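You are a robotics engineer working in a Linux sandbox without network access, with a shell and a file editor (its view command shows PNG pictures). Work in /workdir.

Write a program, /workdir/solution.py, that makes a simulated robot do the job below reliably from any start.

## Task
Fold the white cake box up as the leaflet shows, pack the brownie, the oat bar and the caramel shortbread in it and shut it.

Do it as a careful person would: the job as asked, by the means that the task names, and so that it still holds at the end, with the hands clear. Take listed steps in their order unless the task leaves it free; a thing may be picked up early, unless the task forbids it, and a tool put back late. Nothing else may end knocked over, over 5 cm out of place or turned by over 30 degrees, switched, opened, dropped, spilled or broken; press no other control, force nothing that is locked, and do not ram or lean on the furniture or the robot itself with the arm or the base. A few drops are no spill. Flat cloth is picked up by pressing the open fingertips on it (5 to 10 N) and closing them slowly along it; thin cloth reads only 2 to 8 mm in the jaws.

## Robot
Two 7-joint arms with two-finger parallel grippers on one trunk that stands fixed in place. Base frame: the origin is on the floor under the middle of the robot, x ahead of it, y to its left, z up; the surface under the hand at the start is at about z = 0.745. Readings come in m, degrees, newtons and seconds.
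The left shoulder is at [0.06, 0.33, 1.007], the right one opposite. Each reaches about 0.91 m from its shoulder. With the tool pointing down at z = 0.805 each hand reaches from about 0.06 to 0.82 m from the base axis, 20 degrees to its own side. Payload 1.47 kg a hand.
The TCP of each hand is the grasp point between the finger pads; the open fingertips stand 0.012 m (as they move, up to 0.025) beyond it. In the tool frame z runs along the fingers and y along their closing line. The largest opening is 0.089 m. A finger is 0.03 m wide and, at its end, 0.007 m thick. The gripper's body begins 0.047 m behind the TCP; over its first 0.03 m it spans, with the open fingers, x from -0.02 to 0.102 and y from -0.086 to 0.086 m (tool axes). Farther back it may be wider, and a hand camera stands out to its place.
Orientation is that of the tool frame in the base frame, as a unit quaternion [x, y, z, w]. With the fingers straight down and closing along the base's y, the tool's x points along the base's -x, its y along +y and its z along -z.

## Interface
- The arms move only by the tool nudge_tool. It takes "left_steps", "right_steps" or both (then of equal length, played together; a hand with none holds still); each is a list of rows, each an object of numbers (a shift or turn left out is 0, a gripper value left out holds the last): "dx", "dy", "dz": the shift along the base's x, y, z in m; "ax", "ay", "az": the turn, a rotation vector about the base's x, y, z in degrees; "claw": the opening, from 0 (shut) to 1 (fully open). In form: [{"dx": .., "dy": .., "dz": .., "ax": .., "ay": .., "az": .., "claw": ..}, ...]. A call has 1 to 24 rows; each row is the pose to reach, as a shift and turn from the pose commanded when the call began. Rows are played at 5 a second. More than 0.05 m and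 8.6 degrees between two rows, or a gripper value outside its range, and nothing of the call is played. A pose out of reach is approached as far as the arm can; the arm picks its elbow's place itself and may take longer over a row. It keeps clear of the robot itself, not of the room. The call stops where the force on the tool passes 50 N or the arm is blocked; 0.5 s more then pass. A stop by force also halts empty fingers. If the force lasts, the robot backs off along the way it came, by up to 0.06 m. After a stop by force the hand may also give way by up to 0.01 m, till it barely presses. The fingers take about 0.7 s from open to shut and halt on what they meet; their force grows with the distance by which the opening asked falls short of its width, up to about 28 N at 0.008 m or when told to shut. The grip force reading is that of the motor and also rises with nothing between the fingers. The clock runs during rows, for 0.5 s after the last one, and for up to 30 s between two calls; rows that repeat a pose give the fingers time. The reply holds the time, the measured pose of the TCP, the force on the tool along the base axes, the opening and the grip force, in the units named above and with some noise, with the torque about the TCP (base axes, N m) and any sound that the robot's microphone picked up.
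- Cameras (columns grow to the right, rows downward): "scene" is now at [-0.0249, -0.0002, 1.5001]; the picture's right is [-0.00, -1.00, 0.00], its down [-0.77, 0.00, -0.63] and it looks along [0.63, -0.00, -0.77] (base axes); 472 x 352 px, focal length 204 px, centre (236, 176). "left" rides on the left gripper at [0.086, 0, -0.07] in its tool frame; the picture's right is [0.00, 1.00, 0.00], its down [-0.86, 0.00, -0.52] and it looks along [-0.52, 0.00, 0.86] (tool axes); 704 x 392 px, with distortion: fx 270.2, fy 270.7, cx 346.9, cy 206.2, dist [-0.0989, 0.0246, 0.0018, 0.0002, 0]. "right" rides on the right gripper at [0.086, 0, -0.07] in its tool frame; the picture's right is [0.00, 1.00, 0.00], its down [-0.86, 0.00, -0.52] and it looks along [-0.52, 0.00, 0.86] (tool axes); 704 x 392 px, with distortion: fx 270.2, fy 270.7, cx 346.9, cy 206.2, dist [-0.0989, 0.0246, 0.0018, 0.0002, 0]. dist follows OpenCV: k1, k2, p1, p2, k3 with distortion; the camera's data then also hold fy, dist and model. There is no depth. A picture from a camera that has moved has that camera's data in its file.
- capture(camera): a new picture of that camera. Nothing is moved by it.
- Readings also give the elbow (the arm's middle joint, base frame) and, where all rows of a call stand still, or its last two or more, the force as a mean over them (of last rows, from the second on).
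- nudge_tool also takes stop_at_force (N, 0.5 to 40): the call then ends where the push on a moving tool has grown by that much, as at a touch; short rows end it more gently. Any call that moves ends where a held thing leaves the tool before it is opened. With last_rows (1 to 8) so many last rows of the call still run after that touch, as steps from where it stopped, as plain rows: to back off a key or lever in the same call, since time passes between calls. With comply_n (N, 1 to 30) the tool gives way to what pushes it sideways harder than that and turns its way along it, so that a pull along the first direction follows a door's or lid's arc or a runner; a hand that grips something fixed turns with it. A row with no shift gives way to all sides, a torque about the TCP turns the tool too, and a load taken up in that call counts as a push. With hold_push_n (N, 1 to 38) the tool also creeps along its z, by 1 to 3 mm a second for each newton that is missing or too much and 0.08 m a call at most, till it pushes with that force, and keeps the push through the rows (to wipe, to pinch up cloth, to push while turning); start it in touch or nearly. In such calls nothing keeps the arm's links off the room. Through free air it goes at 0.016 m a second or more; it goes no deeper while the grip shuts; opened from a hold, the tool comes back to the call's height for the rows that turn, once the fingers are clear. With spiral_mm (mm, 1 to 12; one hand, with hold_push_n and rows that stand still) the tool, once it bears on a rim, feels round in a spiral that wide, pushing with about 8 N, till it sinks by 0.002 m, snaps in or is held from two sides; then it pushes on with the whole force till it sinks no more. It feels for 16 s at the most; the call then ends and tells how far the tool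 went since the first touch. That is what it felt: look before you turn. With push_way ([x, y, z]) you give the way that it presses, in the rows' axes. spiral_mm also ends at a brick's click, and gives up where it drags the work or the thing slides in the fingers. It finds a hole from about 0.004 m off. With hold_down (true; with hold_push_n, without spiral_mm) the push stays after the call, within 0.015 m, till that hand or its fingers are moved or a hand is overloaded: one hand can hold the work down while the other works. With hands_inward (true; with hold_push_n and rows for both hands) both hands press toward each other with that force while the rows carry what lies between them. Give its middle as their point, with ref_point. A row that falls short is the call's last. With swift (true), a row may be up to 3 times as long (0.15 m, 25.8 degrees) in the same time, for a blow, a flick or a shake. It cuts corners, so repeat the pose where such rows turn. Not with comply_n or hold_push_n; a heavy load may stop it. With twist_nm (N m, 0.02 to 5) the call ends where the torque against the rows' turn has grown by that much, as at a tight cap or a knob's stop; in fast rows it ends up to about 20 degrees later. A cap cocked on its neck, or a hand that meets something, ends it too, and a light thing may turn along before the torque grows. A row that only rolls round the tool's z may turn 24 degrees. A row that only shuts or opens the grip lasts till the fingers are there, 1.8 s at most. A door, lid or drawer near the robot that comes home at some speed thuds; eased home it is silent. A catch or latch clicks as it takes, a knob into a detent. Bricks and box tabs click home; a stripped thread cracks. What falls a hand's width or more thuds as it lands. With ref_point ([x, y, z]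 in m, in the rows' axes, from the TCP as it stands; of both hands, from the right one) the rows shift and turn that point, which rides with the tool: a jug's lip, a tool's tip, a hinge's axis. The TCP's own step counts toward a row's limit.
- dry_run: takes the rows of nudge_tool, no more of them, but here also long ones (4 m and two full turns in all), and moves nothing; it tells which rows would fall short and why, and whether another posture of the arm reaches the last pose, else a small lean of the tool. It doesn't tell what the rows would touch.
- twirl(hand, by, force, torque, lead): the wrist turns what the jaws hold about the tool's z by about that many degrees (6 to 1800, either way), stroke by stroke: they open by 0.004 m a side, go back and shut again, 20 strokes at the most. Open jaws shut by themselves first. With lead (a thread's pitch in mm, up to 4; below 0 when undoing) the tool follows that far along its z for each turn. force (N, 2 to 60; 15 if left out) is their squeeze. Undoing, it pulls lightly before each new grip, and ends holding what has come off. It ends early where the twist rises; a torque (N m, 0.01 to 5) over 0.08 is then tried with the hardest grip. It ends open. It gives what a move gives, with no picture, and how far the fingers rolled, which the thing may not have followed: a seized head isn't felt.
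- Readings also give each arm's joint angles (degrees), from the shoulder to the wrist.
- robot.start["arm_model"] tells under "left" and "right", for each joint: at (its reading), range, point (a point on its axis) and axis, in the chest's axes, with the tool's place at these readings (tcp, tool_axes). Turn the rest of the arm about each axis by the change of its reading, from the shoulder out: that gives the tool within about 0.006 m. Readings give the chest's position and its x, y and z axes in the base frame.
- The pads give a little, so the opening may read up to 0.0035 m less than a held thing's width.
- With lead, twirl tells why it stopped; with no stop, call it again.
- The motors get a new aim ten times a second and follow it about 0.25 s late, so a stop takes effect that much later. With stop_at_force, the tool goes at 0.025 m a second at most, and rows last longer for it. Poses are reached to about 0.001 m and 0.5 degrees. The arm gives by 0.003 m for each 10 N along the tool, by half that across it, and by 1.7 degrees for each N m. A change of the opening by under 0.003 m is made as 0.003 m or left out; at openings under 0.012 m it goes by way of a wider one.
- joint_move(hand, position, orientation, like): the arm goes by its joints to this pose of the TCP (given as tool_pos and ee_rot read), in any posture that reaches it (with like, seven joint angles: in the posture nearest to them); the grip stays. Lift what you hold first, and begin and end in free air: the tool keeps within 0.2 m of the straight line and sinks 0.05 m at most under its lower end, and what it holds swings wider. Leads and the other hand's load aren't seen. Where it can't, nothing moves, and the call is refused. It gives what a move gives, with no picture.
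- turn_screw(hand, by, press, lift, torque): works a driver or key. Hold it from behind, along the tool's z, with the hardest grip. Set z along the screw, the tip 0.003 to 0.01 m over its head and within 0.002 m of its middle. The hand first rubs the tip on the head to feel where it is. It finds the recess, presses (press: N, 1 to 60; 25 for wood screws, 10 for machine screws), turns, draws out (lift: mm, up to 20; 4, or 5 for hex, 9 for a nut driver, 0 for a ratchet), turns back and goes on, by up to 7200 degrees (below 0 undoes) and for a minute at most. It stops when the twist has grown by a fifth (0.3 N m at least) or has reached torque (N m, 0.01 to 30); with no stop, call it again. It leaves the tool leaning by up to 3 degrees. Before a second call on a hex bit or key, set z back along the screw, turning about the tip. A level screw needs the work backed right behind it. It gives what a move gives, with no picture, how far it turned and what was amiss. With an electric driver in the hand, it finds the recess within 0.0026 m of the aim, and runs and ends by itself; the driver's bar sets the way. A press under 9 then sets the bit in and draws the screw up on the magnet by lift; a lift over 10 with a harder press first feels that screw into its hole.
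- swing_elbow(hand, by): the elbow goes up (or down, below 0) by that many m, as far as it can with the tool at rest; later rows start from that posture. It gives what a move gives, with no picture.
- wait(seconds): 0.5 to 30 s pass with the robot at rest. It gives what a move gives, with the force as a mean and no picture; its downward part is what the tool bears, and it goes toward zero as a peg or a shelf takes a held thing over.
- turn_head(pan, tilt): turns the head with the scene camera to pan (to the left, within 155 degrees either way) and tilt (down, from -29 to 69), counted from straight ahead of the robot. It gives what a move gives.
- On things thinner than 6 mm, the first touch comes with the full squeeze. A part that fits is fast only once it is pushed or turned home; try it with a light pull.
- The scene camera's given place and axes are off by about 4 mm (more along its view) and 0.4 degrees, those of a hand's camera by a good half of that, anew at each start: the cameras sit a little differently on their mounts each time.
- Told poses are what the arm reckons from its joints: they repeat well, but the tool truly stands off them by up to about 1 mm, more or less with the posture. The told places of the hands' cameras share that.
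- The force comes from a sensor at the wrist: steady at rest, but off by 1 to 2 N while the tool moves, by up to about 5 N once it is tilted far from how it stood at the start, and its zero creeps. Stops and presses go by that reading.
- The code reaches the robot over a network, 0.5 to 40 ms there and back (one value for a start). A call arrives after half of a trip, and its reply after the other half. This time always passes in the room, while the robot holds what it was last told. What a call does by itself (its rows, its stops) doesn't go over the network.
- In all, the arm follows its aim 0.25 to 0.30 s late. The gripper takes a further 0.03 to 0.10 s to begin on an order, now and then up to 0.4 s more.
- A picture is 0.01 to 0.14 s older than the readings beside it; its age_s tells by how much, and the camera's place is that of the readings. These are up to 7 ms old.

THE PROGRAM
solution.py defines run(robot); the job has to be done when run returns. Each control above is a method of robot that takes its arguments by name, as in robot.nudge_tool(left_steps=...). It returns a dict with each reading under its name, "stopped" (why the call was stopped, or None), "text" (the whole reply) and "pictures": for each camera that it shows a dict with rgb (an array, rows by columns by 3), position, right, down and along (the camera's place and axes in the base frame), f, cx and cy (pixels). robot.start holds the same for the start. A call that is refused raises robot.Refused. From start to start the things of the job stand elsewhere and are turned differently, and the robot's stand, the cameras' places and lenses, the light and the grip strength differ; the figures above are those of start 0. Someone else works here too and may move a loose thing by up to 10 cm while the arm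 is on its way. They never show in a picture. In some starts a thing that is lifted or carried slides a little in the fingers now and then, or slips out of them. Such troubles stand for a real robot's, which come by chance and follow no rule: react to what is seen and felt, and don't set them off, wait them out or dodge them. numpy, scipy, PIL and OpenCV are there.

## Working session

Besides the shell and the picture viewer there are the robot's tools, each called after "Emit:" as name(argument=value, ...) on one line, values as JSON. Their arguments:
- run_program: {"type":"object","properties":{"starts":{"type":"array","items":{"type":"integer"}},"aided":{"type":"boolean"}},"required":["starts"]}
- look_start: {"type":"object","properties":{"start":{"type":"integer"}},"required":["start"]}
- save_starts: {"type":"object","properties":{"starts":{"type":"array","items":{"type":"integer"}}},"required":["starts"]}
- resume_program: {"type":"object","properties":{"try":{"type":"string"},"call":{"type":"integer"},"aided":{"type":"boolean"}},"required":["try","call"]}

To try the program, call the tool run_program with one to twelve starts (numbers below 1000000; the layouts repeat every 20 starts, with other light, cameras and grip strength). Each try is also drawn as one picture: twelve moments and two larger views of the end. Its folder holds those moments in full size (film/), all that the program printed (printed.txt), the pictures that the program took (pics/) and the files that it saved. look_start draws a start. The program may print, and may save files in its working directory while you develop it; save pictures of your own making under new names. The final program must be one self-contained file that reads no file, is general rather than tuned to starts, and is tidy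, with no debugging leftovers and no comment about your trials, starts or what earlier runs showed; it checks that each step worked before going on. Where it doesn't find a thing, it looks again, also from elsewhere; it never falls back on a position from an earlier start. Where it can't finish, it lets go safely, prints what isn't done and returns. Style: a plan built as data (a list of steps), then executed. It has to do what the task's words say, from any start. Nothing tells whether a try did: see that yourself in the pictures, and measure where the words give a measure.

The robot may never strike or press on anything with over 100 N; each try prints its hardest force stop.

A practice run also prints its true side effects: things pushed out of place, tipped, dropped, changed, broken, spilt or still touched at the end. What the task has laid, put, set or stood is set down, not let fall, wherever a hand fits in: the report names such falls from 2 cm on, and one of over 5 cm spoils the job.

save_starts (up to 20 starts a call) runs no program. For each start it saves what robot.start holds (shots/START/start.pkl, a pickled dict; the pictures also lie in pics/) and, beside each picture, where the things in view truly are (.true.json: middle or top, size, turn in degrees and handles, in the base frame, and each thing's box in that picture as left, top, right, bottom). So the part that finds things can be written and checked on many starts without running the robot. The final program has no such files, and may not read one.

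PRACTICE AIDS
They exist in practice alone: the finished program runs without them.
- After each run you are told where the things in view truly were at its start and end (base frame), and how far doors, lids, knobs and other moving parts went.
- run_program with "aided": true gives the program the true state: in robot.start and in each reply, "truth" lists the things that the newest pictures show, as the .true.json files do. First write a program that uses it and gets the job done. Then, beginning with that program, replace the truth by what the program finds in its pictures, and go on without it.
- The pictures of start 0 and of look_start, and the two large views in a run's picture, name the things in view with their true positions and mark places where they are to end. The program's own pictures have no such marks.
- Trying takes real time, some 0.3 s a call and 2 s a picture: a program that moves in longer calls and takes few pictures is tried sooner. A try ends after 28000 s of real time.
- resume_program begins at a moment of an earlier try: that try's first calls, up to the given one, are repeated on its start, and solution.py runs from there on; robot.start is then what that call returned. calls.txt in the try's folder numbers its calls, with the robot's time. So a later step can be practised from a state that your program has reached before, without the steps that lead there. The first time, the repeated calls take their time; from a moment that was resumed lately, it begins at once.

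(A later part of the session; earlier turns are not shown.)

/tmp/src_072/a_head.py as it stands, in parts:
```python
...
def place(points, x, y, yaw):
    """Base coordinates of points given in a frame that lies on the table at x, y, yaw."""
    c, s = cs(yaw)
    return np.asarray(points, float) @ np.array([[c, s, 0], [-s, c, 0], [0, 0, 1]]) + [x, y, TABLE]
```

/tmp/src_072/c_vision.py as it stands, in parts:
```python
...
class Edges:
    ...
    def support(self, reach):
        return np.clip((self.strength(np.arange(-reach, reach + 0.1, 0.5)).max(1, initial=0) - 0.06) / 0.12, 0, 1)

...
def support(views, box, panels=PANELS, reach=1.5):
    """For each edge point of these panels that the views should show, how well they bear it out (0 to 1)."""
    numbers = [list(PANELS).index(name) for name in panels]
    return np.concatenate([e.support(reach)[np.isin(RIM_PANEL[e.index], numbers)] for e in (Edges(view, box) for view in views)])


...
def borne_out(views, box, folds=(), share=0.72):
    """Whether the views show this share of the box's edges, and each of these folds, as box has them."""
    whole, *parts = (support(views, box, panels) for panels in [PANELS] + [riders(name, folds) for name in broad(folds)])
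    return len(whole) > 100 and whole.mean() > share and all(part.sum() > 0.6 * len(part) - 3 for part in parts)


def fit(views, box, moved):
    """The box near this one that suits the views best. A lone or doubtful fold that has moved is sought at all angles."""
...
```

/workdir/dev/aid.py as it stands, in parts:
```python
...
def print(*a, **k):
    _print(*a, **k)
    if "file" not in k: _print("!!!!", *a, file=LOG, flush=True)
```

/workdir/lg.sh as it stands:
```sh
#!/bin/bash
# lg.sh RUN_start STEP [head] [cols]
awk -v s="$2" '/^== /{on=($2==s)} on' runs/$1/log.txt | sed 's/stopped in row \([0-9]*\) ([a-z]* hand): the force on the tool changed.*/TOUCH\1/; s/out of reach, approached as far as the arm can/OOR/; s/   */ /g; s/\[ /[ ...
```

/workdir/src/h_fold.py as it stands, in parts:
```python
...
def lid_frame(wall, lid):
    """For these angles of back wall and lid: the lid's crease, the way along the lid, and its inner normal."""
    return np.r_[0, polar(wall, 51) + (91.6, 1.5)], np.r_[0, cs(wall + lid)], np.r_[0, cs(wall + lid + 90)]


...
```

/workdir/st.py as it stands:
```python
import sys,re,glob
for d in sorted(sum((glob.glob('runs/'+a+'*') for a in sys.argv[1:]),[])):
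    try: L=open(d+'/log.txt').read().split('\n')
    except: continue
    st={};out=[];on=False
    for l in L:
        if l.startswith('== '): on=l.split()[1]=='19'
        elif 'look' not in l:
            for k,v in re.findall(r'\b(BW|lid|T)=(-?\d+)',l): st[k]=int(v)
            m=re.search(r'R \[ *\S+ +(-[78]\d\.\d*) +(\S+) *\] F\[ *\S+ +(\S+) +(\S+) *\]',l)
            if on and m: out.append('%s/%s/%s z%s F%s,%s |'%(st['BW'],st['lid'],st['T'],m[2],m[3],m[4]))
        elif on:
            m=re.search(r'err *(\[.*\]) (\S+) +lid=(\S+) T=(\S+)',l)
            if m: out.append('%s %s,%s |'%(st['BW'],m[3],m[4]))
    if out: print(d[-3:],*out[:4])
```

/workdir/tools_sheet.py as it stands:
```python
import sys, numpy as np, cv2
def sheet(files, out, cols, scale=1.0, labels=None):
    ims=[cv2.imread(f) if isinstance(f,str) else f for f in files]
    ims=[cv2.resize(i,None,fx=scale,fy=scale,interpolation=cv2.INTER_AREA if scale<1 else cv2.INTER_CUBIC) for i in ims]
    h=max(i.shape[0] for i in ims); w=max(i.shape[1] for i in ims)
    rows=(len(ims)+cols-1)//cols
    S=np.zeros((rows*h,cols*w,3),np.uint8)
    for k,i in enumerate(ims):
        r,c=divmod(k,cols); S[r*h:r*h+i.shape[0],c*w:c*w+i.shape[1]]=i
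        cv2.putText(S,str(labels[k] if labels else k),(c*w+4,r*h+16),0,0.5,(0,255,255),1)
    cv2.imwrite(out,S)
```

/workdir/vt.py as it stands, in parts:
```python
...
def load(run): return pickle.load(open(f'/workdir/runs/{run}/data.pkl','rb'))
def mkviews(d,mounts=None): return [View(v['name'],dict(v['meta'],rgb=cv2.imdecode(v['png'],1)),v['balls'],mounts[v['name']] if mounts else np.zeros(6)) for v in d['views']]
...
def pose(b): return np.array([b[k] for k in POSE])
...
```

```bash
cd /workdir; cat src/h_fold.py
```

```text
# ---------------------------------------------------------------- bringing the box to the work place

SIDE = {-1: "near", 1: "far"}
WIDE_LOOK = {"left": (Aim(np.array([470.0, 400.0, 1020.0]), down(90), 0.0), [-10, 0, 0, 110, 0, 70, 80]),
             "right": (Aim(np.array([470.0, -300.0, 1020.0]), down(-90), 0.0), [10, 0, 0, 110, 0, 70, 100])}
SLIDE_LEAN = {"left": turn("x", -10) * down(0), "right": turn("x", 10) * down(0)}
DRAG_PINS = {"left": Pin("left", (0, 0), turn("x", -10) * down(90), 8), "right": Pin("right", (0, 0), turn("x", 10) * down(-90), 8)}


def over_blank(job, z, pose=None):
    return {hand: job.at(point + UP * z, SLIDE_LEAN[hand], pose=pose) for hand, point in zip(HANDS, SLIDE_POINTS)}


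def together(stages):
    return {hand: [stage[hand] for stage in stages] for hand in HANDS}


def stand_back(job, ahead=0):
    for hand, (pose, posture) in WIDE_LOOK.items():
        start = job.aims[hand]
        job.go(hand, [shifted(start, (UP + 0.4 * unit(SHOULDER[hand] - start.position)) * max(1000 - start.position[2], 0))])
        job.jump(hand, shifted(pose, (ahead, 0, 0)), posture)


def survey(job):
    """Find the blank from afar and from above, and map the table round it."""
    job.move({hand: [job.aims[hand]._replace(width=0.0)] for hand in HANDS})
    views = job.views("left", "right")
    for ahead in (0, 90, -70):
        stand_back(job, ahead)
        views += job.views(*CAMERAS)
        if job.find_blank(views):
            job.move(together([over_blank(job, 170)]))
            views += job.views("left", "right")
            if job.find_blank(views):
                break
        views = []
    else:
        raise Trouble("the blank is not found")
    job.table = Table(views, job.box)


def slide_blank(job):
    """Slide the flat blank under both hands' fingertips to where both arms reach all round it."""
    goal = job.table.best_place(FOLDING_PRINT)
    for _ in range(6):
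        job.move(together([over_blank(job, 70)]))
        job.look()
        if (np.abs(job.pose - goal) < (7, 10, 3)).all():
            job.work_place = goal
            return
        way = job.table.way(job.pose, goal + np.clip(0.6 * (goal - job.pose), (-14, -20, -7), (14, 20, 7)))
        job.move(together([over_blank(job, 70), over_blank(job, 12)]))
        job.move(together([over_blank(job, 0)]), 3)
        job.move(together([over_blank(job, 0, pose) for pose in [job.pose] * 3 + list(way)]), 10, hold_push_n=7, push_way=[0, 0, -1])
        for hand in HANDS:
            job.ease_off(hand, 70)
            job.settle(hand)
        job.box.update(zip(POSE, job.pose + 0.75 * (way[-1] - job.pose)))
    raise Trouble("the blank does not slide to the work place")


def astray(job):
    return (job.work_place - job.pose) * (1, 1, 0)


def drag_box(job):
    """Drag the half-made box by its floor to the work place."""
    for tolerance in (15, 15, 25, 35):
        if np.linalg.norm(astray(job)) < tolerance:
            return
        pin = DRAG_PINS["left" if job.box["y"] > 250 else "right"]
        job.pin(pin)
        job.go(pin.hand, [shifted(job.aims[pin.hand], astray(job))], 8)
        job.box.update(zip(POSE, job.pose + 0.8 * astray(job)))
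        job.unpin()
        job.look()
    raise Trouble("the box does not slide to the work place")


def slide_tray(job):
    """Bring the tray to where its lid can be worked."""
    job.work_place = job.table.best_place(CLOSING_PRINT)
    drag_box(job)


# ---------------------------------------------------------------- folding

SIDE_PINS = {1: Pin("right", (0, -15), turn("x", 20) * down(-90), 26), -1: Pin("left", (0, 15), turn("x", -28) * down(90), 26)}
FRONT_PIN = Pin("left", (0, 60), turn("x", -20) * down(90), 24)
BACK_PIN = Pin("right", (38, -52), turn("y", 6) * turn("x", 11) * down(-90), 15)
LID_PIN = Pin("right", (0, 25), turn("x", 28) * down(0), 29)
RAISED = {"front wall": 38, "wall top": 4, "inner wall": 27}


def polar(angle, along, across=0.0):
    return along * cs(angle) + across * cs(angle - 90)


class Stroke:
    """Moves of a shut hand's narrow face in the upright plane across a crease: outward from it, and up."""

    FACE = (-15, 0, 0)

    def __init__(self, job, hand, crease, way):
        self.job, self.hand, self.crease = job, hand, np.r_[crease, 0]
        self.axes = np.array([np.r_[cs(way), 0], UP])
        self.rotation = turn("z", way) * turn("y", 1.5) * down(0)

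    def at(self, point):
        return self.job.at(self.crease + point @ self.axes, self.rotation, 0, self.FACE)

    def go(self, points, step=35.0, **options):
        self.job.go(self.hand, [self.at(point) for point in points], step, **options)

    def where(self):
        return self.axes @ (self.job.tip(self.hand, self.FACE) - self.crease)

    def felt(self):
        return self.axes @ self.job.force(self.hand)

    def braced(self, points, force, step):
        """Go through points while the hand that holds down leans outward by this much more."""
        job, holder = self.job, self.job.pinned.hand
        lean = give(holder, job.aims[holder], turn("z", job.box["yaw"]).apply(self.axes[0] * force))
        job.move({self.hand: [self.at(point) for point in points], holder: [shifted(job.aims[holder], lean)] * len(points)}, step)

    def lift(self, flap, length, force, angle):
        """Press on a flat flap's edge and take it up by friction. Gives the edge's distance, or None if it is up and free."""
        for _ in range(3):
            self.go([(length + 6, 70), (length + 6, 20)])
            if self.job.go(self.hand, [self.at((length + 6, 5))], 5, stop_at_force=8):
                raise Trouble(f"something lies beside the {flap}")
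            self.go([(length + 6, -2.5), (length - 2, -3)], 2)
            floor, loaded = self.where()[1], np.array([length - 2 - force / 3, -4])
            self.braced([loaded], force / 2, 1.5)
            for _ in range(4):
                push, bearing = self.felt()
                if abs(force - push) < force / 12 and 1 < bearing < 5:
                    break
                loaded += np.clip((push - force) / 1.6, -5, 5), np.clip((bearing - 3) / 2.5, -2, 2)
                self.go([loaded], 1)
            reach = self.where()[0]
            slack = loaded - (reach, floor - 1.5)
            self.go([polar(a, reach) + (0, floor) + slack * (1 + min(a, 20) / 150, 1) for a in np.linspace(0, angle, 13)], 20)
            if np.linalg.norm(self.felt()) > 3:
                return reach
            self.drop(length, force)
            self.go([(length + 6, 70)])
            self.job.look({flap: angle / 4})
            if self.job.box[flap] > 8:
                return None
        raise Trouble(f"the {flap} slips off the fingers")

    def drop(self, length, force):
        self.braced([(length + 5, self.where()[1] - 6)], -force / 2, 5)


def fold_side(job, side):
    """Lift a side, push it upright and work its crease until it stays there."""
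    pin, flap = SIDE_PINS[side], SIDE[side] + " side"
    hand = "left" if side > 0 else "right"
    stroke = Stroke(job, hand, (side * 86.5, pin.point[1]), 90 - side * 90)
    job.unpin()
    job.travel(hand, job.at((side * 60, side * 170, 120), stroke.rotation), stroke.at((57, 100)))
    job.pin(pin, (side * 3, 0))
    rise = [(polar(a, 51.5, 1.5)[0] - 4, min(39.5, 51.5 * cs(a)[1] - 6.2)) for a in range(14, 91, 10)]
    if job.box[flap] < 8 and stroke.lift(flap, 51.5, 14.5, 34):
        stroke.drop(51.5, 14.5)
    stroke.crease[1] = side * 20
    stroke.go([(57.5, 20), (57.5, 2)], 10)
    stroke.go([(47.2, 2)] + rise[:3], 4)
    stroke.rotation = turn("x", -side * 10) * stroke.rotation
    stroke.go(rise[3:], 6.5)

    def on(angle):
        return polar(angle, 40, 1.5) + (0, 1.5)

    deepest = on(159) - (0, 5)
    for _ in range(3):
        stroke.go([on(a) for a in range(80, 141, 12)] + [(on(140) + deepest) / 2, deepest], 10)
        for _ in range(3):
            missing = on(159) - stroke.where()
            if missing[1] > -1:
                break
            deepest = deepest + missing * (1, 1.1)
            stroke.go([deepest], 2)
        stroke.go([on(a) for a in range(140, 60, -12)], 15)
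    stroke.go([(20, 100)])


def span(start, end, step=8):
    return np.linspace(start, end, int(abs(end - start) / step) + 2)[1:]


def fold_ear(job, side, end):
    """Grip an ear from above and turn it far in, a few times, so that it stays square."""
    hand, pin, cycles = ("left", BACK_PIN, 4) if end > 0 else ("right", FRONT_PIN, 3)
    upright, flap = np.array([side * 0.035, 0, 1]), np.array([0.0, end, 0.0])
    rest = job.box[SIDE[side] + (" back ear" if end > 0 else " front ear")]
    first, wide = (rest, 40) if rest > 30 else (max(rest, -25), 80)

    def at(angle, width=0.0, above=0.0):
        twist = turn(unit(upright) * side * end, angle)
        point = np.array([side * 86.5, end * 88.2, 1.5]) + upright * (33 + above) + twist.apply(flap * 46)
        return job.at(point, twist * aim(-upright, -side * flap), width)

    if job.pinned is not pin:
        job.unpin()
        job.travel(hand, job.at((-60, end * 170, 120), down(0)))
    job.pin(pin, (0, end * 3))
    job.travel(hand, at(first, wide, 70))
    job.go(hand, [at(first, wide * share) for share in (1, 0.75, 0.5, 0.25, 0.05, 0, 0)], 15)
    for start in [first] + [86] * (cycles - 1):
        job.go(hand, [at(a) for a in (*span(start, 160), *span(160, 86))])
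    job.go(hand, [at(86, 10), at(86, 20), at(86, 24), at(86, 24, 75)])


def raise_front_wall(job):
    """Curl the inner wall up, grip it and swing the front wall upright with it."""
    def holding(wall, pitch, width=0.0, out=26.0, aside=0.0):
        reach, z = polar(wall, 51.2) + polar(wall + 8, 6.6) + polar(pitch, out, aside)
        return job.at((0, -91.5 - reach, 1.5 + z), turn("x", 90 - pitch) * down(0), width)

    def slope():
        return sum(job.box[name] for name in RAISED)

    curl = Stroke(job, "right", (0, -146), -90)
    job.pin(FRONT_PIN, (0, -3))
    if slope() < 18:
        job.travel("right", curl.at((60, 110)))
        job.unwind()
        job.look()
        if curl.lift("inner wall", 54, 13, 60):
            curl.drop(54, 13)
        curl.go([(60, 110)])
        job.look({"inner wall": 26})
        if slope() < 18:
            raise Trouble("the inner wall does not stay up")
    wall, pitch = job.box["front wall"], max(slope(), 58)
    aside = 0.45 * (pitch - slope())
    job.travel("right", holding(wall, pitch, 46, 120, aside))
    job.go("right", [holding(wall, pitch, 46 * share, 26 + 6 * share, aside * share) for share in (1, 0.8, 0.6, 0.4, 0.2, 0, 0, 0)], 15)
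    if not 1.5 < job.measured("right").width < 6:
        raise Trouble("the jaws do not hold the inner wall")
    job.go("right", [holding(a, np.interp(a, (0, 40), (66, 102))) for a in (*span(wall, 87, 6), *span(87, 40))])
    job.go("right", [holding(40, 76, width) for width in (0, 10, 20, 30)] + [holding(40, 76, 30, 85)], 20)
    job.travel("right", curl.at((0, 130)))


def roll_front_wall(job):
    """Roll the inner wall over the ears between the open jaws, pinch it to the wall and press its tabs home."""
    def jaws(inner, outer, z, lean=30):
        width = (outer - inner) / cs(lean)[0]
        return job.at((35, -91.5 - inner, z), turn("x", lean) * down(0), width, (0, -width / 2, 0))

    def on_inner_wall(wall, bend, off=0.0):
        reach, z = polar(wall, 51.2) + polar(wall + 10, 6.6) + polar(wall + bend, 35, 5) + (3 + off, -2)
        return jaws(reach, reach + 52, max(z, 66))

    def tucking(angle):
        inner, z = (-2, 60) - 36 * cs(angle) - angle / 15
        return jaws(inner, np.interp(angle, (10, 40), (12, 1.5)), z, np.interp(angle, (15, 55), (30, 0)))

    def pinching(width):
        return job.at((38, -88.5, 13), turn("y", 12) * down(0), width)

    if job.box["front wall"] < 25:
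        raise_front_wall(job)
        job.look(RAISED)
    job.pin(FRONT_PIN, (0, -2))
    wall, bend = job.box["front wall"], job.box["wall top"] + job.box["inner wall"]
    ready = on_inner_wall(wall, bend, 16)
    job.travel("right", shifted(ready, -70 * ready.rotation.apply(UP)))
    job.go("right", [ready], 15)
    job.go("right", [on_inner_wall(a, max(bend + 10, 50)) for a in span(wall, 90, 10)] + [on_inner_wall(90, 85)], 6)
    job.box["inner wall"] = 60
    if job.go("right", [tucking(a) for a in range(10, 91, 10)], 2, stop_at_force=22):
        raise Trouble("the inner wall jams")
    job.go("right", [jaws(-8.1, 1.5, 18, 0)._replace(width=0)] * 3)
    for _ in range(3):
        opening = max(job.measured("right").width + 3, 16)
        job.go("right", [job.at((35, -88.5, 19), down(0), opening), pinching(opening)], 2)
        job.grip("right", 0, 0, 0)
        if 7 < job.measured("right").width < 11.5:
            break
    else:
        raise Trouble("the jaws do not hold the rolled wall")
    job.box["y"] += job.tip("right")[1] + 88.7
    job.go("right", [pinching(16)._replace(width=0)], 2)
    job.unpin()
    presser = turn("y", -15) * turn("x", -20) * down(90)
    job.go("left", [job.at((-55, 0, 90), presser), job.at((-55, -82, 80), presser)], 20)
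    job.go("left", [job.at((-55, -82, 60), presser)], 3)
    job.clicks = 0
    for force in (15, 25, 35):
        job.press("left", -UP * force)
    for width in (3, 6, 8, 0, 3, 6, 8, 10):
        if job.clicks < 2:
            job.grip("right", width, width, width)
    job.ease_off("left", 40)
    job.go("left", [job.at((-50, 90, 110), presser)])
    job.grip("right", 12, 16, 20, 30, 40)
    job.go("right", [shifted(job.aims["right"], UP * 100)], 20)
    if job.clicks < 2:
        raise Trouble("the tabs have not clicked home")


def lid_frame(wall, lid):
    """For these angles of back wall and lid: the lid's crease, the way along the lid, and its inner normal."""
    return np.r_[0, polar(wall, 51) + (91.6, 1.5)], np.r_[0, cs(wall + lid)], np.r_[0, cs(wall + lid + 90)]


def on_tuck(job, wall, lid, tuck, width=0.0, out=22.0, pull=0.0):
    crease, along, normal = lid_frame(wall, lid)
    flap = cs(tuck) @ np.array([along, normal])
    return job.at(crease + along * (174 + pull) + flap * out, aim(-flap, np.array([1, 0, 0])), width)


def lift_lid(job):
    """Lift the lid by its end until it stays high enough to be gripped."""
    stroke = Stroke(job, "left", (0, 142.6), 90)
    job.travel("left", stroke.at((223.5, 120)))
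    job.pin(LID_PIN, (0, 1))
    reach = job.box["lid"] < 8 and stroke.lift("lid", 218.5, 9, 22)
    if reach:
        stroke.go([polar(a, reach - depth) for a, depth in ((26, 5), (30, 4), (34, 3), (38, 2), (42, 1))], 10)
        stroke.go([polar(a, reach + 3) - (0, 6) for a in (36, 28, 20)] + [(reach + 15, 60), (reach + 15, 130)], 25)


def raise_back_wall(job):
    """Take the lid by its tuck and swing the back wall upright with it, twice."""
    job.pin(LID_PIN, (0, -2))
    wall, lid = job.box["back wall"], job.box["lid"]
    tuck = max(0, 30 - wall - lid)
    job.travel("left", on_tuck(job, wall, lid, tuck, 60, 80))
    job.go("left", [on_tuck(job, wall, lid, tuck, width) for width in (60, 45, 30, 15, 3, 0, 0)], 20)
    for angles in ((*span(wall, 20, 5), *span(20, 99, 10), *span(99, 32, 10)), (*span(32, 99, 10), *span(99, 32, 10))):
        job.go("left", [on_tuck(job, a, 12, max(0, tuck - a), pull=3) for a in angles])
    job.go("left", [on_tuck(job, 32, 12, 0, width) for width in (10, 20, 40, 60)] + [on_tuck(job, 32, 12, 0, 60, 80)])


def fold_wing(job, side):
    """Twist a wing over, then pinch it flat on the lid so that it stays square."""
    job.pin(LID_PIN, (side * 3.5, 0))
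    crease, along, normal = lid_frame(job.box["back wall"], job.box["lid"])
    flap, wing = np.array([side, 0.0, 0.0]), SIDE[side] + " wing"
    rest = job.box[wing]

    def tool(tilt):
        return aim(-cs(tilt) @ np.array([along, flap]), flap)

    def gripping(angle, width=0.0, tilt=14, out=36, up=134):
        twist = turn(np.cross(flap, normal), angle)
        return job.at(crease + along * up + flap * 81.7 + twist.apply(flap * out), twist * tool(tilt), width)

    def jaws(out, front, back):
        point = crease + along * 141 + flap * out + normal * (front + back) / 2
        return job.at(point, tool(np.interp(out, (65, 112), (22, 8))), front - back, Stroke.FACE)

    def pressing(angle):
        out, front = polar(angle, np.interp(angle, (100, 140), (32, 36)), 1.5)
        return jaws(81.7 + out, front - np.interp(angle, (90, 170), (2, 0)), -1.5 - np.interp(angle, (105, 128), (12, 0)))

    rolls = [turn(along, angle) * aim(-along, np.array([1.0, 0, 0])) for angle in range(0, -91 + side * 90, -60)]
    job.travel("left", job.at(crease + along * 255 + (60, 0, 0), rolls[0], 60))
    job.go("left", [job.at(crease + along * 255 + roll.apply([120, 0, 0]) * (1, 0, 0), roll, 60) for roll in rolls])
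    if rest < 50:
        job.go("left", [gripping(rest, 60, 0, 40, 200)] + [gripping(rest, width) for width in (60, 45, 30, 15, 3, 0, 0)], 20)
        job.go("left", [gripping(a) for a in (*span(rest, 126), *span(126, 63))] + [gripping(63, w) for w in (10, 20, 30)]
               + [gripping(63, 30, 10, 45, 180), gripping(0, 44, 5, 50, 180)])
        job.look({wing: 61, "back wall": job.box["back wall"], "lid": job.box["lid"]})
        crease, along, normal = lid_frame(job.box["back wall"], job.box["lid"])
    job.go("left", [jaws(114, 26, -14)], 20)
    job.go("left", [pressing(a) for a in range(70, 131, 10)], 6)
    job.go("left", [pressing(a) for a in range(140, 171, 10)] + [jaws(46, 1.5, 1.5)] * 3, 3)
    pinched = job.measured("left").width < 10
    job.go("left", [pressing(a) for a in range(160, 69, -10)], 8)
    job.go("left", [jaws(114, 26, -14), job.at(crease + along * 190 + flap * 120, tool(0), 43),
                    job.at(crease + along * 255 + flap * 100, tool(0), 43)])
    if not pinched:
        raise Trouble(f"the {wing} is not pinched flat")


def fold_tuck(job):
    """Twist the tuck over."""
    job.pin(LID_PIN)
    wall, lid, rest = (job.box[name] for name in ("back wall", "lid", "tuck"))
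    job.travel("left", on_tuck(job, wall, lid, rest, 60, 96))
    job.go("left", [on_tuck(job, wall, lid, rest, width, 24) for width in (60, 45, 30, 15, 3, 0, 0)], 20)
    job.go("left", [on_tuck(job, wall, lid, a, 0, 24, 1) for a in (*span(rest, 106, 6), *span(106, 50, 6))])
    job.go("left", [on_tuck(job, wall, lid, 50, width, 24) for width in (10, 20, 40)] + [on_tuck(job, wall, lid, 50, 40, 90)])
    job.travel("left", job.at((0, 330, 250), turn("x", -30) * down(0)))
    job.unpin()
```

```bash
cd /workdir; cat src/i_pack.py; ls runs | tail -30; ./lg.sh 079_start203 19 60 200
```

```text
# ---------------------------------------------------------------- packing

Grip = namedtuple("Grip", "size play shift lean twist")
VANTAGES = [Aim(np.array([x, y, 985.0]), turn("y", -lean) * down(0), OPEN)
            for x, y, lean in ((600, -200, 26), (520, -200, 0), (560, 30, 12), (700, -260, 30))]


def on_cake(cake, grip, width, height=0.0):
    """The aim that holds a cake at a place (x, y, bottom, yaw), with the fingertips 7 mm above its bottom."""
    heading = turn("z", cake[3] + grip.twist)
    rotation = heading * turn("y", -grip.lean) * down(0)
    tips = cake[:3] + heading.apply([grip.shift, 0, 7 + 15 * cs(grip.lean)[1] + height])
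    return Aim(tips - rotation.apply(UP * tip_reach(grip.size)), rotation, width)


def in_box(job, name, y=None, bottom=CARD):
    """A cake's place in the box, or a place on its way there."""
    (x, slot_y), yaw = CAKES[name].slot, CAKES[name].yaw
    return np.r_[place((x, slot_y if y is None else y, bottom), *job.pose), job.box["yaw"] + yaw]


def clearance(job, name, points):
    """How far each point lies from the nearest other cake."""
    return np.min([np.full(len(points), 500.0)] + [gaps(points, *at[[0, 1, 3]], *CAKES[other][:2])
                                                   for other, at in job.cakes.items() if other != name], axis=0)


def seek_cake(job, name):
    job.travel("right", shifted(job.aims["right"], UP * max(900 - job.aims["right"].position[2], 0)))
    for least, vantage in product((0.55, 0.4), VANTAGES):
        job.travel("right", vantage)
        job.unwind()
        if job.look_for(name, (620, -50), 350, least):
            return
    raise Trouble(f"the {name} is not found")


def usable(job, name, grip):
    """Whether the fingers have room for a grip and the arm reaches it."""
    cake = job.cakes[name]
    tips, knuckles = (place(patch(grip.shift - 16, grip.shift + 16, -half, half), *cake[:2], cake[3] + grip.twist)
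                      for half in grip.size / 2 + grip.play + np.array([9, 16]))
    inside = gaps(knuckles, *job.pose, 173, 173) < 0
    return ((inside.all() or not inside.any()) and clearance(job, name, tips).min() > 0
            and all(stretch("right", on_cake(cake, grip, 0, height)) < 632 for height in (0, 70)))


def choose_grip(job, name, across):
    """The roomiest, most central and most upright grip across one of these sizes that is usable, or None."""
    kind, cake = CAKES[name], job.cakes[name]
    away = azimuth(cake[:2] - SHOULDER["right"][:2])
    twists = sorted((0, 90, 180, 270), key=lambda twist: -cs(cake[3] + twist - away)[0])
    grips = (Grip(kind.length if twist % 180 else kind.width, play, shift, lean, twist)
             for play, shift, lean, twist in product((8, 4.5), (0, 12, -12), (0, 8, 16, 22, 30), twists))
    return next((grip for grip in grips if grip.size in across and usable(job, name, grip)), None)


def detour(job, name, grip, start, goal):
    """The place by way of which a cake is best carried so that it does not pass over the others."""
    def cost(via):
        legs = [(np.linspace(a[:3], b[:3], 20), np.linalg.norm((a - b)[:2])) for a, b in ((start, via), (via, goal))]
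        return sum(length * (1 + np.maximum(60 - clearance(job, name, points), 0).mean() / 4) for points, length in legs)

    vias = [start + (*far * cs(way), 0, 0) for far in (50, 100, 150) for way in range(0, 360, 20)]
    return min([start] + [via for via in vias if via[0] > job.table.edge + 70 and job.local(via[:3])[1] < -165
                          and stretch("right", on_cake(via, grip, 0)) < 632], key=cost)


def carry(job, name, grip, places, step, **options):
    """Take the held cake through places."""
    way = [on_cake(cake, grip, job.aims["right"].width) for cake in places]
    ended = job.travel("right", *way, step=step, carrying=True, **options)
    if not job.holding():
        raise Trouble(f"the {name} has slipped out of the fingers")
    if ended:
        raise Trouble(f"the {name} meets something on its way")


def see_again(job, name, cake):
    """A cake's place now, of its like turns in the one nearest to that of an earlier place."""
    if not job.look_for(name, cake, 110):
        raise Trouble(f"the {name} is no longer there")
    now, period = job.cakes[name], 90 if CAKES[name].length == CAKES[name].width else 180
    now[3] = cake[3] + (now[3] - cake[3] + period / 2) % period - period / 2
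    return now


def approach(job, name, across):
    """Bring the open fingers down close over a cake, which may be moved meanwhile. Gives its place, the grip and the opening."""
    for _ in range(5):
        aimed, grip = job.cakes[name], choose_grip(job, name, across)
        if not grip:
            raise Trouble(f"the fingers cannot get at the {name}")
        opening = min(grip.size + 2 * grip.play, OPEN)
        job.travel("right", on_cake(aimed, grip, opening, 70))
        cake = see_again(job, name, aimed)
        if np.linalg.norm(cake - aimed) < 12 and usable(job, name, grip._replace(play=grip.play - 2)):
            job.go("right", [on_cake(cake, grip, opening, 30)])
            if np.linalg.norm((see_again(job, name, cake) - cake)[:2]) < 8:
                job.cakes[name] = cake
                return cake, grip, opening
            job.go("right", [on_cake(cake, grip, opening, 70)])
    raise Trouble(f"the {name} does not lie still")


def pick(job, name, across):
    """Grip a cake lightly and lift it over the others. Gives the grip."""
    cake, grip, opening = approach(job, name, across)
    if job.go("right", [on_cake(cake, grip, opening)], 5, stop_at_force=5):
        raise Trouble(f"the fingers meet something beside the {name}")
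    width = grip.size - CAKES[name].squeeze
    for _ in range(3):
        job.grip("right", grip.size + 8, grip.size + 4, grip.size + 4)
        job.grip("right", *[width] * 5)
        force = job.reply["right_grasp_force"]
        if 1.3 < force < 6:
            carry(job, name, grip, [cake + (0, 0, z, 0) for z in (4, 10, 33)], 10)
            return grip
        width += np.clip((force - 3) / 2, -1.2, 1.5)
    raise Trouble(f"the {name} is not felt between the fingers")


def set_down(job, name, grip, cake):
    carry(job, name, grip, [cake + (0, 0, 32, 0)], 15)
    carry(job, name, grip, [cake - (0, 0, 0.5, 0)], 4, stop_at_force=9)
    job.grip("right", *grip.size + np.array([3, 7, 7]))
    job.go("right", [on_cake(cake, grip, grip.size + 7, 30)], 8)
    job.go("right", [on_cake(cake, grip, grip.size + 16, 90)])
    if not job.look_for(name, cake, 60):
        raise Trouble(f"the {name} is not where it was set down")


def packed(job, name):
    """Whether a cake lies in the box, clear of the lid's flaps and of the places of the cakes to come."""
    kind, cake = CAKES[name], job.cakes[name]
    points = place(patch(-kind.length / 2, kind.length / 2, -kind.width / 2, kind.width / 2), *cake[[0, 1, 3]])
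    return gaps(points, *job.pose, 154, 160).max() < 0 and all(
        gaps(points, *in_box(job, other)[[0, 1, 3]], *CAKES[other][:2]).min() > 0 for other in later(name))


def pack(job, name):
    """Take a cake from where it lies and set it down in its place in the box."""
    kind = CAKES[name]
    seek_cake(job, name)
    job.look()
    if packed(job, name):
        return
    if not choose_grip(job, name, [kind.width]) and job.vacated is not None:
        grip = pick(job, name, [kind.width, min(kind.length, 75)])
        set_down(job, name, grip, np.r_[job.vacated[:3], job.cakes[name][3]])
    grip = pick(job, name, [kind.width])
    origin = job.cakes[name]
    placing = grip._replace(twist=0)
    try:
        if job.local(origin[:3])[1] < -140:
            gate = in_box(job, name, -165, 41)
            carry(job, name, grip, [detour(job, name, grip, origin + (0, 0, 33, 0), gate)], 20)
            carry(job, name, placing, [gate, in_box(job, name, -160, 68)], 20)
        else:
            carry(job, name, grip, [origin + (0, 0, 66, 0)], 20)
        job.look()
        carry(job, name, placing, [in_box(job, name, bottom=68)], 15)
        set_down(job, name, placing, in_box(job, name))
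    except Trouble:
        if job.holding():
            job.go("right", [shifted(job.aims["right"], UP * max(85 - job.tip("right")[2], 0))], 15)
            carry(job, name, grip, [origin + (0, 0, 70, 0)], 20)
            set_down(job, name, grip, origin)
        raise
    if origin[2] == TABLE + SLATE:
        job.vacated = origin
    job.look()
    if not packed(job, name):
        raise Trouble(f"the {name} does not lie in its place")


069_start112
069_start115
071_start105
071_start107
072_start104
072_start105
072_start107
072_start108
072_start116
072_start117
072_start119
073_start104
074_start104
075_start107
076_start107
077_start107
078_start200
078_start201
078_start202
078_start203
078_start206
078_start209
078_start210
078_start211
078_start212
078_start213
078_start214
078_start215
079_start203
080_start203
== 19 shut the lid (after call 438)
 439 704s L [1.3 349.5 229.3] F[0.6 0.2 -0.1] j-92/-23 nFE=90 IW=100 BW=24 WT=79 fBE=86 fS=89 FW=90 nBE=86 lid=12 nS=89 fWg=91 T=49 nWg=90 fFE=90 |[1 2 1] t0
 440 708s R [0.4 -128.9 100.5] F[0.2 -0.2 0. ] j52/-45 |[1 2 1] t0
 look [480.5 145.2 -0.7] err [-0.1 -2.5 0.2] 0.89 0.3s
 444 712s R [-0.4 -97.5 32.3] F[0.2 -0.2 -0.1] j52/-52 |[0 3 1] t0
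 445 715s L [0.6 286.5 79.9] F[1.2 -0.4 0.6] j-86/-33 |[0 3 1] t0
 446 723s L [-0. 129.9 99. ] F[0.4 0.2 0.6] j-87/-21 BW=64 fBE=87 nBE=87 lid=19 |[0 3 1] t0
 447 727s L [1.4 60.5 64.2] F[0.4 1.5 3.9] j-69/-6 BW=90 fBE=90 nBE=90 lid=70 |[1 -2 1] t0
 448 728s R [-0. -134.7 110.7] F[0.5 -0.3 0.1] j47/-50 |[1 -2 1] t0
 look [478.5 143.9 0.2] err [-2.1 1.2 1.2] 0.92 lid=69.5-0.2 1.4s
 452 733s R [1.1 -78.2 72.6] F[0.6 -4.1 0.4] j50/-52 BW=86 lid=77 T=100 |[3 -1 1] t0
 453 734s L [4.2 61.3 63.8] F[2.8 3.5 8.7] j-68/-5 BW=87 lid=76 T=102 |[2 -1 1] t0
 454 736s L [4.1 59.8 61.8] F[0.7 4.2 14.4] j-65/-2 R [0.3 -78.7 62. ] F[-2.4 -5.8 4.9] j50/-54 BW=88 lid=78 T=106 |[2 -1 1] t0
 455 740s R [0.5 -135.5 110.3] F[0.2 -0. 0. ] j47/-50 lid=85 T=93 |[2 -2 1] t0
 456 741s R [0.5 -69.2 104.7] F[0.3 -0.5 -0.3] j69/3 |[2 -2 1] t0
 457 745s R [0.6 -68.3 55.2] F[0.1 -0.3 1. ] j65/-4 lid=92 T=88 |[1 -2 1] t0
 458 747s L [0.6 88.6 136.4] F[0.6 -0.4 0. ] j-100/-2 |[1 -2 1] t0
 459 748s R [0. -68.4 62.5] F[0.3 -0.3 0.1] j66/-3 |[1 -2 1] t0
 460 750s L [0.6 140.2 199.9] F[0.4 -0.1 0. ] j-115/7 R [-0.1 -140.6 200.3] F[0.3 -0.1 -0.1] j72/21 |[1 -2 1] t0
 look [478.5 142.3 -0.8] err [-0.8 -0. 0.2] 0.89 BW=88.4-1.0 lid=91.9+0.7 0.4s
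!!!! END None
```

```bash
cd /workdir; cat t9.py; cat vt.py | head -40; python3 st.py 078 072 | cut -c1-150; ./lg.sh 080_start203 19 90 180 | tail -75
```

```text
from vt import *
r,step=sys.argv[1],sys.argv[2]; k=int(sys.argv[3])
d=[d for d in load(r) if d['step']==step and d['kind']=='look' and len(d['args'])>=int(sys.argv[4])][k]
V=mkviews(d,d['mounts']); f=fit(V,d['prior'],d['args']); T=d['box']
for nm,b in (('prior',d['prior']),('fit',f),('true',T),('truefit',adjust(V,T,{**dict.fromkeys(d['args'],3),**LOOSE}))):
    print(nm,pose(b),[round(b[n],1) for n in d['args']],'%.2f'%support(V,b).mean(),round(merit(V,b)),[(round(float(p.sum())),len(p)) for p in (support(V,b,riders(n,d['args'])) for n in d['args'])])
ims=[draw(v,f) for v in V]; ims[2]=cv2.resize(ims[2],(526,392)); cv2.imwrite('view/a.png',np.hstack(ims))
import pickle,glob,time,sys,os
import numpy as np,cv2
np.set_printoptions(precision=1,suppress=True,linewidth=200)
for f in sorted(glob.glob('/workdir/src/*.py')): exec(compile(open(f).read(),f,'exec'))
from tools_sheet import sheet
def ab(n): return {"lid": "lid", "tuck": "T", "far wing": "fWg", "near wing": "nWg"}.get(n) or "".join(w[0] if w in ("near", "far") else w[0].upper() for w in n.split())
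def load(run): return pickle.load(open(f'/workdir/runs/{run}/data.pkl','rb'))
def mkviews(d,mounts=None): return [View(v['name'],dict(v['meta'],rgb=cv2.imdecode(v['png'],1)),v['balls'],mounts[v['name']] if mounts else np.zeros(6)) for v in d['views']]
def draw(v,box,scale=1):
    im=cv2.resize(np.clip(v.rgb[...,::-1]*1.2,0,255).astype(np.uint8),None,fx=scale,fy=scale,interpolation=cv2.INTER_CUBIC); e=Edges(v,box)
    for p,s,st in zip(e.pixels,e.support(1.5),e.stripe):
        cv2.circle(im,tuple(np.round(((p+.5)*scale-.5)*16).astype(int)),16,((255,0,0) if st else (0,255,0)) if s>.5 else (0,0,255),-1,cv2.LINE_AA,4)
    return im
def pose(b): return np.array([b[k] for k in POSE])
def mounts_of(D):
    M={k:np.zeros(6) for k in CAMERAS}; adjust(mkviews(D[1]),D[1]['box'],dict.fromkeys(POSE,20),M); return M
105 90 70.8-0.2,49.1+0.2 | 86/77/98 z75.1 F-4.,0.8 | 88/79/103 z60.3 F-5.5,2.5 | 88 82.7-1.2,93.9+0.0 |
107 90 70.4-0.3,48.3+3.3 | 86/78/96 z74.9 F-3.6,-0.1 | 90/78/104 z59.9 F-3.6,0.2 | 90 81.7-0.3,95.6-1.9 |
108 90 69.3-0.3,49.7+2.8 | 90/70/104 z74.1 F-3.2,0.4 | 90/73/111 z63. F-3.6,7.4 | 90 79.0-0.4,96.3+3.5 |
116 90 68.2+0.0,49.5+1.6 | 90/68/104 z74.9 F-2.8,0. | 90/74/110 z62. F-4.,3.8 | 90 78.3+0.1,96.4-2.4 |
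117 90 70.2+0.4,49.1-0.8 | 86/77/101 z75.1 F-4.3,3.4 | 87/80/106 z62.5 F-4.4,7.1 | 87 83.7-1.7,92.5+1.4 |
119 90 69.8-0.0,49.5+0.7 | 86/75/100 z75.4 F-3.7,0. | 89/77/106 z61.5 F-4.6,4.1 | 90 78.9-0.2,95.9-2.0 |
200 90 70.2+0.1,49.4+0.5 | 86/77/98 z74.5 F-2.4,-1.1 | 87/79/103 z61.6 F-3.1,3.2 | 88 82.9-2.0,93.3+0.7 |
201 90 68.8+0.1,48.9+4.3 | 90/69/102 z75.3 F-3.5,3.2 | 90/73/110 z62. F-3.,5.5 | 90 77.6+0.2,96.5-2.5 |
202 90 68.4-0.1,47.9-0.2 | 90/68/105 z75.6 F-2.7,-0.2 | 90/73/110 z62.6 F-3.5,2.6 | 90 78.1+0.0,96.4-2.4 |
203 90 72.6+0.0,48.6-0.1 | 86/79/86 z76.1 F-6.4,3. | 86/79/89 z65.6 F-7.9,8.2 | 89 76.1+6.0,89.7+4.3 |
206 90 69.2-0.3,49.2+0.8 | 86/77/95 z74.8 F-3.4,0.9 | 90/77/103 z60.2 F-3.6,1. | 90 81.0-0.3,95.8-1.9 |
209 90 70.2-0.6,49.0+3.9 | 86/78/96 z74.4 F-3.9,0.1 | 90/78/106 z60. F-4.5,0.3 | 90 81.6-0.5,95.6-1.5 |
210 90 70.5-0.5,49.1-0.5 | 86/78/96 z74.9 F-3.9,-0.7 | 88/80/102 z59.8 F-4.1,-1. | 89 81.9-1.9,94.4-0.4 |
211 90 68.7+0.3,47.9+1.8 | 90/69/105 z75.6 F-3.8,2.8 | 90/74/111 z62. F-4.4,5.5 | 90 79.2+0.4,96.3-2.2 |
212 90 70.1+0.8,49.5+0.8 | 88/75/97 z76.2 F-3.8,1.2 | 90/78/105 z59.6 F-4.3,0.7 | 90 82.0+0.6,95.5-1.5 |
213 90 70.3+0.6,49.1+1.2 | 86/77/96 z75. F-4.3,0.7 | 90/78/105 z59.7 F-4.1,0.6 | 90 80.3+0.4,96.0-2.1 |
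214 90 69.9+0.4,48.6+0.1 | 86/78/96 z74.4 F-3.9,0.7 | 89/79/105 z61.4 F-4.4,5.7 | 90 80.7+0.2,95.3-1.9 |
215 90 69.8+0.7,49.5-0.2 | 86/76/99 z75.8 F-3.5,0.7 | 88/78/105 z60.8 F-4.2,2.8 | 90 80.4+0.3,95.3-1.3 |
== 19 shut the lid (after call 438)
 439 704s L [1.1 349.6 229.1] F[0.4 0. 0.2] j-92/-24 nFE=90 IW=100 BW=24 WT=79 fBE=86 fS=89 FW=90 nBE=86 lid=12 nS=89 fWg=91 T=49 nWg=90 fFE=90 |[1 2 1] t0
 440 708s R [0. -129.6 100.3] F[0.2 -0.1 0. ] j52/-45 |[1 2 1] t0
 look [480.2 145.2 -0.7] err [-0.4 -2.5 0.2] 0.89 0.3s
 444 712s R [0.1 -98.2 31.9] F[0.2 -0.2 -0.1] j52/-52 |[1 3 1] t0
 445 715s L [0.4 286.5 79.9] F[1. -0.4 0.5] j-86/-32 |[1 3 1] t0
 446 723s L [0.5 129.9 99.5] F[0.9 0.5 1. ] j-87/-21 BW=64 fBE=87 nBE=87 lid=19 |[1 3 1] t0
 447 727s L [1.2 60.8 65.2] F[0.9 -0.2 4. ] j-69/-6 BW=90 fBE=90 nBE=90 lid=68 |[1 -3 1] t0
 448 728s R [-0.3 -135. 110.1] F[0. -0.2 -0.1] j47/-50 |[1 -2 1] t0
 look [479.1 143.1 0.2] err [-1.8 0.4 1. ] 0.91 lid=68.2-0.0 1.5s
 452 731s L [3.6 61.9 62. ] F[0.3 -0.2 4.1] j-68/-6 lid=76 |[2 0 1] t0
 look [479.4 142.7 -0. ] err [-1.5 0. 0.7] 0.94 lid=75.5-0.6 1.5s
 456 736s R [2.2 -85.1 56.6] F[0. -6.6 4.2] j49/-55 IW=102 WT=77 FW=90 lid=78 T=76 |[3 9 1] t0
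 457 737s L [3. 62.1 62.3] F[1.3 3.9 5.3] j-67/-5 |[3 9 1] t0
 458 738s L [2.9 61.9 61.9] F[-1.8 5.7 13.7] j-64/-2 R [2.1 -84.2 57.5] F[0.1 -10.4 -0.1] j49/-54 |[3 9 1] t0
 459 742s R [0.4 -135.3 110.3] F[0.2 0. 0.1] j46/-50 FW=90 lid=85 T=47 |[2 9 1] t0
 460 743s R [0.6 -68.1 104.8] F[0.3 -0.1 -0.2] j68/3 T=46 |[2 9 1] t0
 461 748s R [0.2 -67.9 61.7] F[-0.3 -0.4 2.6] j65/-3 lid=88 T=20 |[2 9 1] t0 TOUCH17
 462 750s R [0.8 -145.5 108.9] F[0.3 -0.2 -0.1] j44/-51 T=35 |[2 9 1] t0
 463 752s L [0.9 62.9 68.2] F[-0.1 0.1 0.9] j-71/-9 BW=87 lid=75 T=36 |[2 9 1] t0
 look [480.5 152.7 -0.1] err [-0.9 1.1 0.2] 0.87 lid=74.9-2.6 1.5s
 467 755s L [-0.4 52.9 74. ] F[0.4 -0.3 0.7] j-73/-9 BW=85 lid=70 |[1 -1 1] t0
 look [480.2 155. 0.1] err [-1.2 3.4 0.4] 0.86 lid=70.3-4.8 1.5s
 471 757s L [0.1 50.4 77.2] F[0.3 0.1 0.7] j-74/-9 lid=68 |[1 -3 1] t0
 look [480.6 155.6 0. ] err [-0.8 3.9 0.3] 0.83 lid=67.7-5.1 1.4s
 475 760s L [-0.4 50. 78.5] F[0.4 0.1 0.4] j-74/-9 lid=67 |[0 -4 1] t0
 look [480.8 155.6 -0.1] err [-0.6 3.8 0.2] 0.81 lid=66.7-5.3 1.5s
 479 765s R [-0. -74.2 73.1] F[0. -0.3 0.1] j50/-51 |[0 -4 1] t0
 480 767s L [2.4 57.6 68.3] F[-5. -1.2 21.9] j-70/-7 lid=74 fWg=90 T=26 |[1 -4 3] t1
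 481 770s L [3.4 57.8 65.1] F[-2.4 -1.2 20.3] j-66/-4 R [1.7 -81.4 60. ] F[0.7 -6.3 1.3] j48/-53 BW=86 lid=77 T=20 nWg=89 |[2 -2 1] t0
 482 773s R [-0.1 -135.2 108.3] F[0.2 -0.1 -0.1] j46/-50 BW=87 lid=89 T=2 |[2 -1 1] t0
 483 775s R [0.7 -68.2 104. ] F[0.5 -0.1 0.1] j68/5 |[2 -1 1] t0
 484 779s R [0.3 -67.6 58.8] F[-0.5 -0.4 2.4] j65/-1 lid=91 T=-6 |[2 -1 1] t0 TOUCH17
 485 782s R [0.4 -145.6 108.9] F[0.3 -0.1 -0.1] j43/-50 lid=90 T=2 |[2 -1 1] t0
 486 784s L [0.1 62.8 67.9] F[0. -0.2 1.5] j-73/-10 BW=85 lid=73 |[2 -1 1] t0
 look [483.7 156. -1. ] err [0.8 1.2 -0.3] 0.76 lid=72.8-6.5 1.3s
 490 786s L [-3.3 62.3 66.5] F[0.8 -0.5 2. ] j-72/-10 lid=74 |[-1 -1 1] t0
 look [483.6 155.7 -0.7] err [0.7 1. 0. ] 0.80 lid=74.5-4.5 1.3s
 494 791s R [0.1 -74.7 72.3] F[0.3 -0.7 0.2] j48/-52 |[-1 -1 1] t0
 495 792s L [-0.5 59.9 62.7] F[-4.1 2. 8. ] j-67/-7 BW=87 lid=79 T=-23 |[0 -2 1] t0
 496 794s L [0.3 59.4 59.9] F[-3.4 0.7 10.5] j-64/-4 R [-0.3 -76.2 62.5] F[-2.4 -2.1 4.8] j47/-53 lid=84 T=-34 |[1 -2 1] t0
 497 798s R [0.4 -135.5 108.9] F[0.2 -0.1 -0.1] j44/-50 lid=90 T=-6 |[1 -2 1] t0
 498 800s R [0.4 -68.6 104. ] F[0.5 -0.3 0.1] j66/6 |[1 -2 1] t0
 499 804s R [0.5 -68.1 57.3] F[-2.2 -2. 6.3] j63/-0 lid=92 T=-15 |[1 -2 1] t0
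 500 805s L [0.1 89. 137. ] F[0.4 -0.3 0.1] j-99/-9 T=-17 |[1 -2 1] t0
 501 807s R [0.3 -68.1 61.1] F[0.5 -0.2 0.3] j63/0 lid=91 T=-6 |[1 -2 1] t0
 502 808s L [0.3 140.5 199.9] F[0.2 0.2 -0.1] j-114/2 R [0.1 -140.5 199. ] F[0.2 0. 0.1] j69/23 BW=50 fBE=86 nBE=86 lid=55 T=-3 |[1 -1 1] t0
 look [485.5 154.1 -0.7] err [0.1 -0.6 0.2] 0.79 BW=49.9-0.4 lid=54.9+0.4 2.2s
!!!! shut the lid: the back wall stands at 50 degrees, the lid stands at 55 degrees
 506 814s L [-1.3 166.3 316.2] F[-0.2 -0.3 -0.1] j-117/5 |[-1 1 1] t0
 507 816s R [-2.5 -162.3 316.4] F[0.2 -0.3 -0.1] j66/28 |[-1 1 1] t0
!!!! FAILED 19 shut the lid
```

```bash
cd /workdir; cat > t15.py <<'E'
from vt import *
def hinge(b):
    c,a,_=lid_frame(b['back wall'],b['lid']); return place(c+a*173.2,*pose(b))
for r in sorted(glob.glob('runs/078*'))+['runs/079_start203','runs/080_start203']:
    D=[d for d in load(r[5:]) if d['step']=='shut the lid' and d['kind']=='look' and 55<d['box']['lid']<77 and d['box']['back wall']>80 and d['box']['tuck']<60]
    for d in D:
        V=mkviews(d,d['mounts']); T=d['box']; out=[]
        for folds in ({'lid':68},{'back wall':89,'lid':66,'tuck':49}):
            p={**d['prior'],'back wall':90,**folds}; f=fit(V,p,folds)
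            out.append('%s BW%+.1f lid%+.1f T%+.1f h%s %.2f'%(int(borne_out(V,f,folds,.55)),f['back wall']-T['back wall'],f['lid']-T['lid'],f['tuck']-T['tuck'],(hinge(f)-hinge(T))[1:],support(V,f).mean()))
        print(r[-7:],[round(T[k]) for k in ('back wall','lid','tuck')],' | '.join(out))
E
python3 t15.py
```

```text
tart200 [90, 70, 49] 1 BW+0.1 lid-0.4 T-0.9 h[-0.   0.9] 0.93 | 1 BW-7.5 lid+7.6 T-31.0 h[ 4.9 -0.6] 0.83
tart201 [90, 69, 49] 1 BW+0.0 lid-0.2 T-0.1 h[-3.1  0.4] 0.89 | 1 BW-1.6 lid+1.2 T+5.4 h[-1.   1.2] 0.89
tart202 [90, 68, 48] 1 BW+0.1 lid-0.1 T-1.5 h[-0.5 -0. ] 0.91 | 1 BW+1.5 lid-1.7 T-0.5 h[-0.8  0.3] 0.91
tart203 [90, 73, 49] 1 BW+0.1 lid-0.3 T-0.7 h[0.8 0.7] 0.86 | 1 BW+0.6 lid-0.9 T-0.7 h[0.6 0.7] 0.87
tart206 [90, 69, 49] 1 BW+0.3 lid-0.6 T-0.6 h[-1.3  0.7] 0.91 | 1 BW-0.6 lid+0.2 T+2.2 h[-0.5  1. ] 0.91
tart209 [90, 70, 49] 1 BW-0.5 lid+0.7 T-1.7 h[-1.4 -0.6] 0.91 | 1 BW+1.5 lid-2.0 T+5.7 h[-2.4  1.5] 0.95
tart210 [90, 70, 49] 1 BW+0.9 lid-1.2 T-2.2 h[-0.9  0.7] 0.91 | 0 BW+4.5 lid-4.7 T-51.0 h[-2.9  0.5] 0.79
tart211 [90, 69, 48] 1 BW-0.2 lid+0.0 T-0.7 h[-0.9  0.5] 0.90 | 1 BW-0.6 lid+0.3 T+2.0 h[-0.3  0.8] 0.90
tart212 [90, 70, 50] 1 BW-0.6 lid+0.7 T-0.8 h[-1.5 -0.3] 0.90 | 0 BW-1.6 lid+1.6 T-49.7 h[-0.5 -0.1] 0.75
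tart213 [90, 70, 49] 1 BW-0.6 lid+0.6 T-0.7 h[-1.1  0. ] 0.91 | 1 BW-0.3 lid-0.4 T+0.8 h[-0.6  2. ] 0.88
tart214 [90, 70, 49] 1 BW-0.4 lid+0.3 T-1.3 h[-0.8  0.4] 0.90 | 1 BW-0.2 lid+0.0 T+2.8 h[-0.3  0.6] 0.93
tart215 [90, 70, 50] 1 BW-0.5 lid+0.6 T-1.8 h[-0.1 -0.3] 0.94 | 1 BW-0.8 lid+0.8 T+2.0 h[ 0.6 -0. ] 0.94
tart203 [90, 70, 49] 1 BW-0.1 lid-0.3 T-0.2 h[1.6 1. ] 0.92 | 1 BW+2.7 lid-4.1 T-1.5 h[1.2 4. ] 0.78
tart203 [90, 68, 49] 1 BW+0.4 lid-0.6 T-0.1 h[0.4 0.4] 0.91 | 1 BW+1.5 lid-1.7 T-0.5 h[-0.2  0.4] 0.91
tart203 [90, 76, 49] 1 BW+0.1 lid-0.3 T-0.0 h[-0.   0.7] 0.94 | 1 BW-7.0 lid+4.5 T-24.8 h[8.4 7.2] 0.82
tart203 [87, 75, 36] 1 BW+2.1 lid-2.3 T+11.6 h[-0.7  0.6] 0.87 | 1 BW+0.6 lid-0.8 T+0.2 h[0.5 0.5] 0.92
tart203 [85, 70, 36] 1 BW+3.8 lid-4.0 T+11.6 h[-0.8  0.7] 0.86 | 1 BW+1.0 lid-1.2 T+1.3 h[0.3 0.8] 0.90
tart203 [84, 68, 36] 1 BW+4.3 lid-4.5 T+11.4 h[-0.2  0.6] 0.83 | 1 BW+2.2 lid-2.3 T+10.6 h[-0.1  0.6] 0.83
tart203 [84, 67, 36] 1 BW+4.6 lid-5.0 T+11.3 h[0.1 1.4] 0.82 | 1 BW+4.0 lid-4.6 T+1.1 h[0.3 1.6] 0.86
tart203 [85, 73, 2] 1 BW+4.3 lid-6.5 T+46.8 h[0.  6.5] 0.76 | 1 BW+2.9 lid-5.1 T+47.7 h[1.  6.3] 0.77
tart203 [86, 74, 2] 1 BW+4.0 lid-5.0 T+47.0 h[-1.6  2.8] 0.80 | 1 BW+9.8 lid-16.3 T+28.3 h[ 0.1 18. ] 0.86
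```

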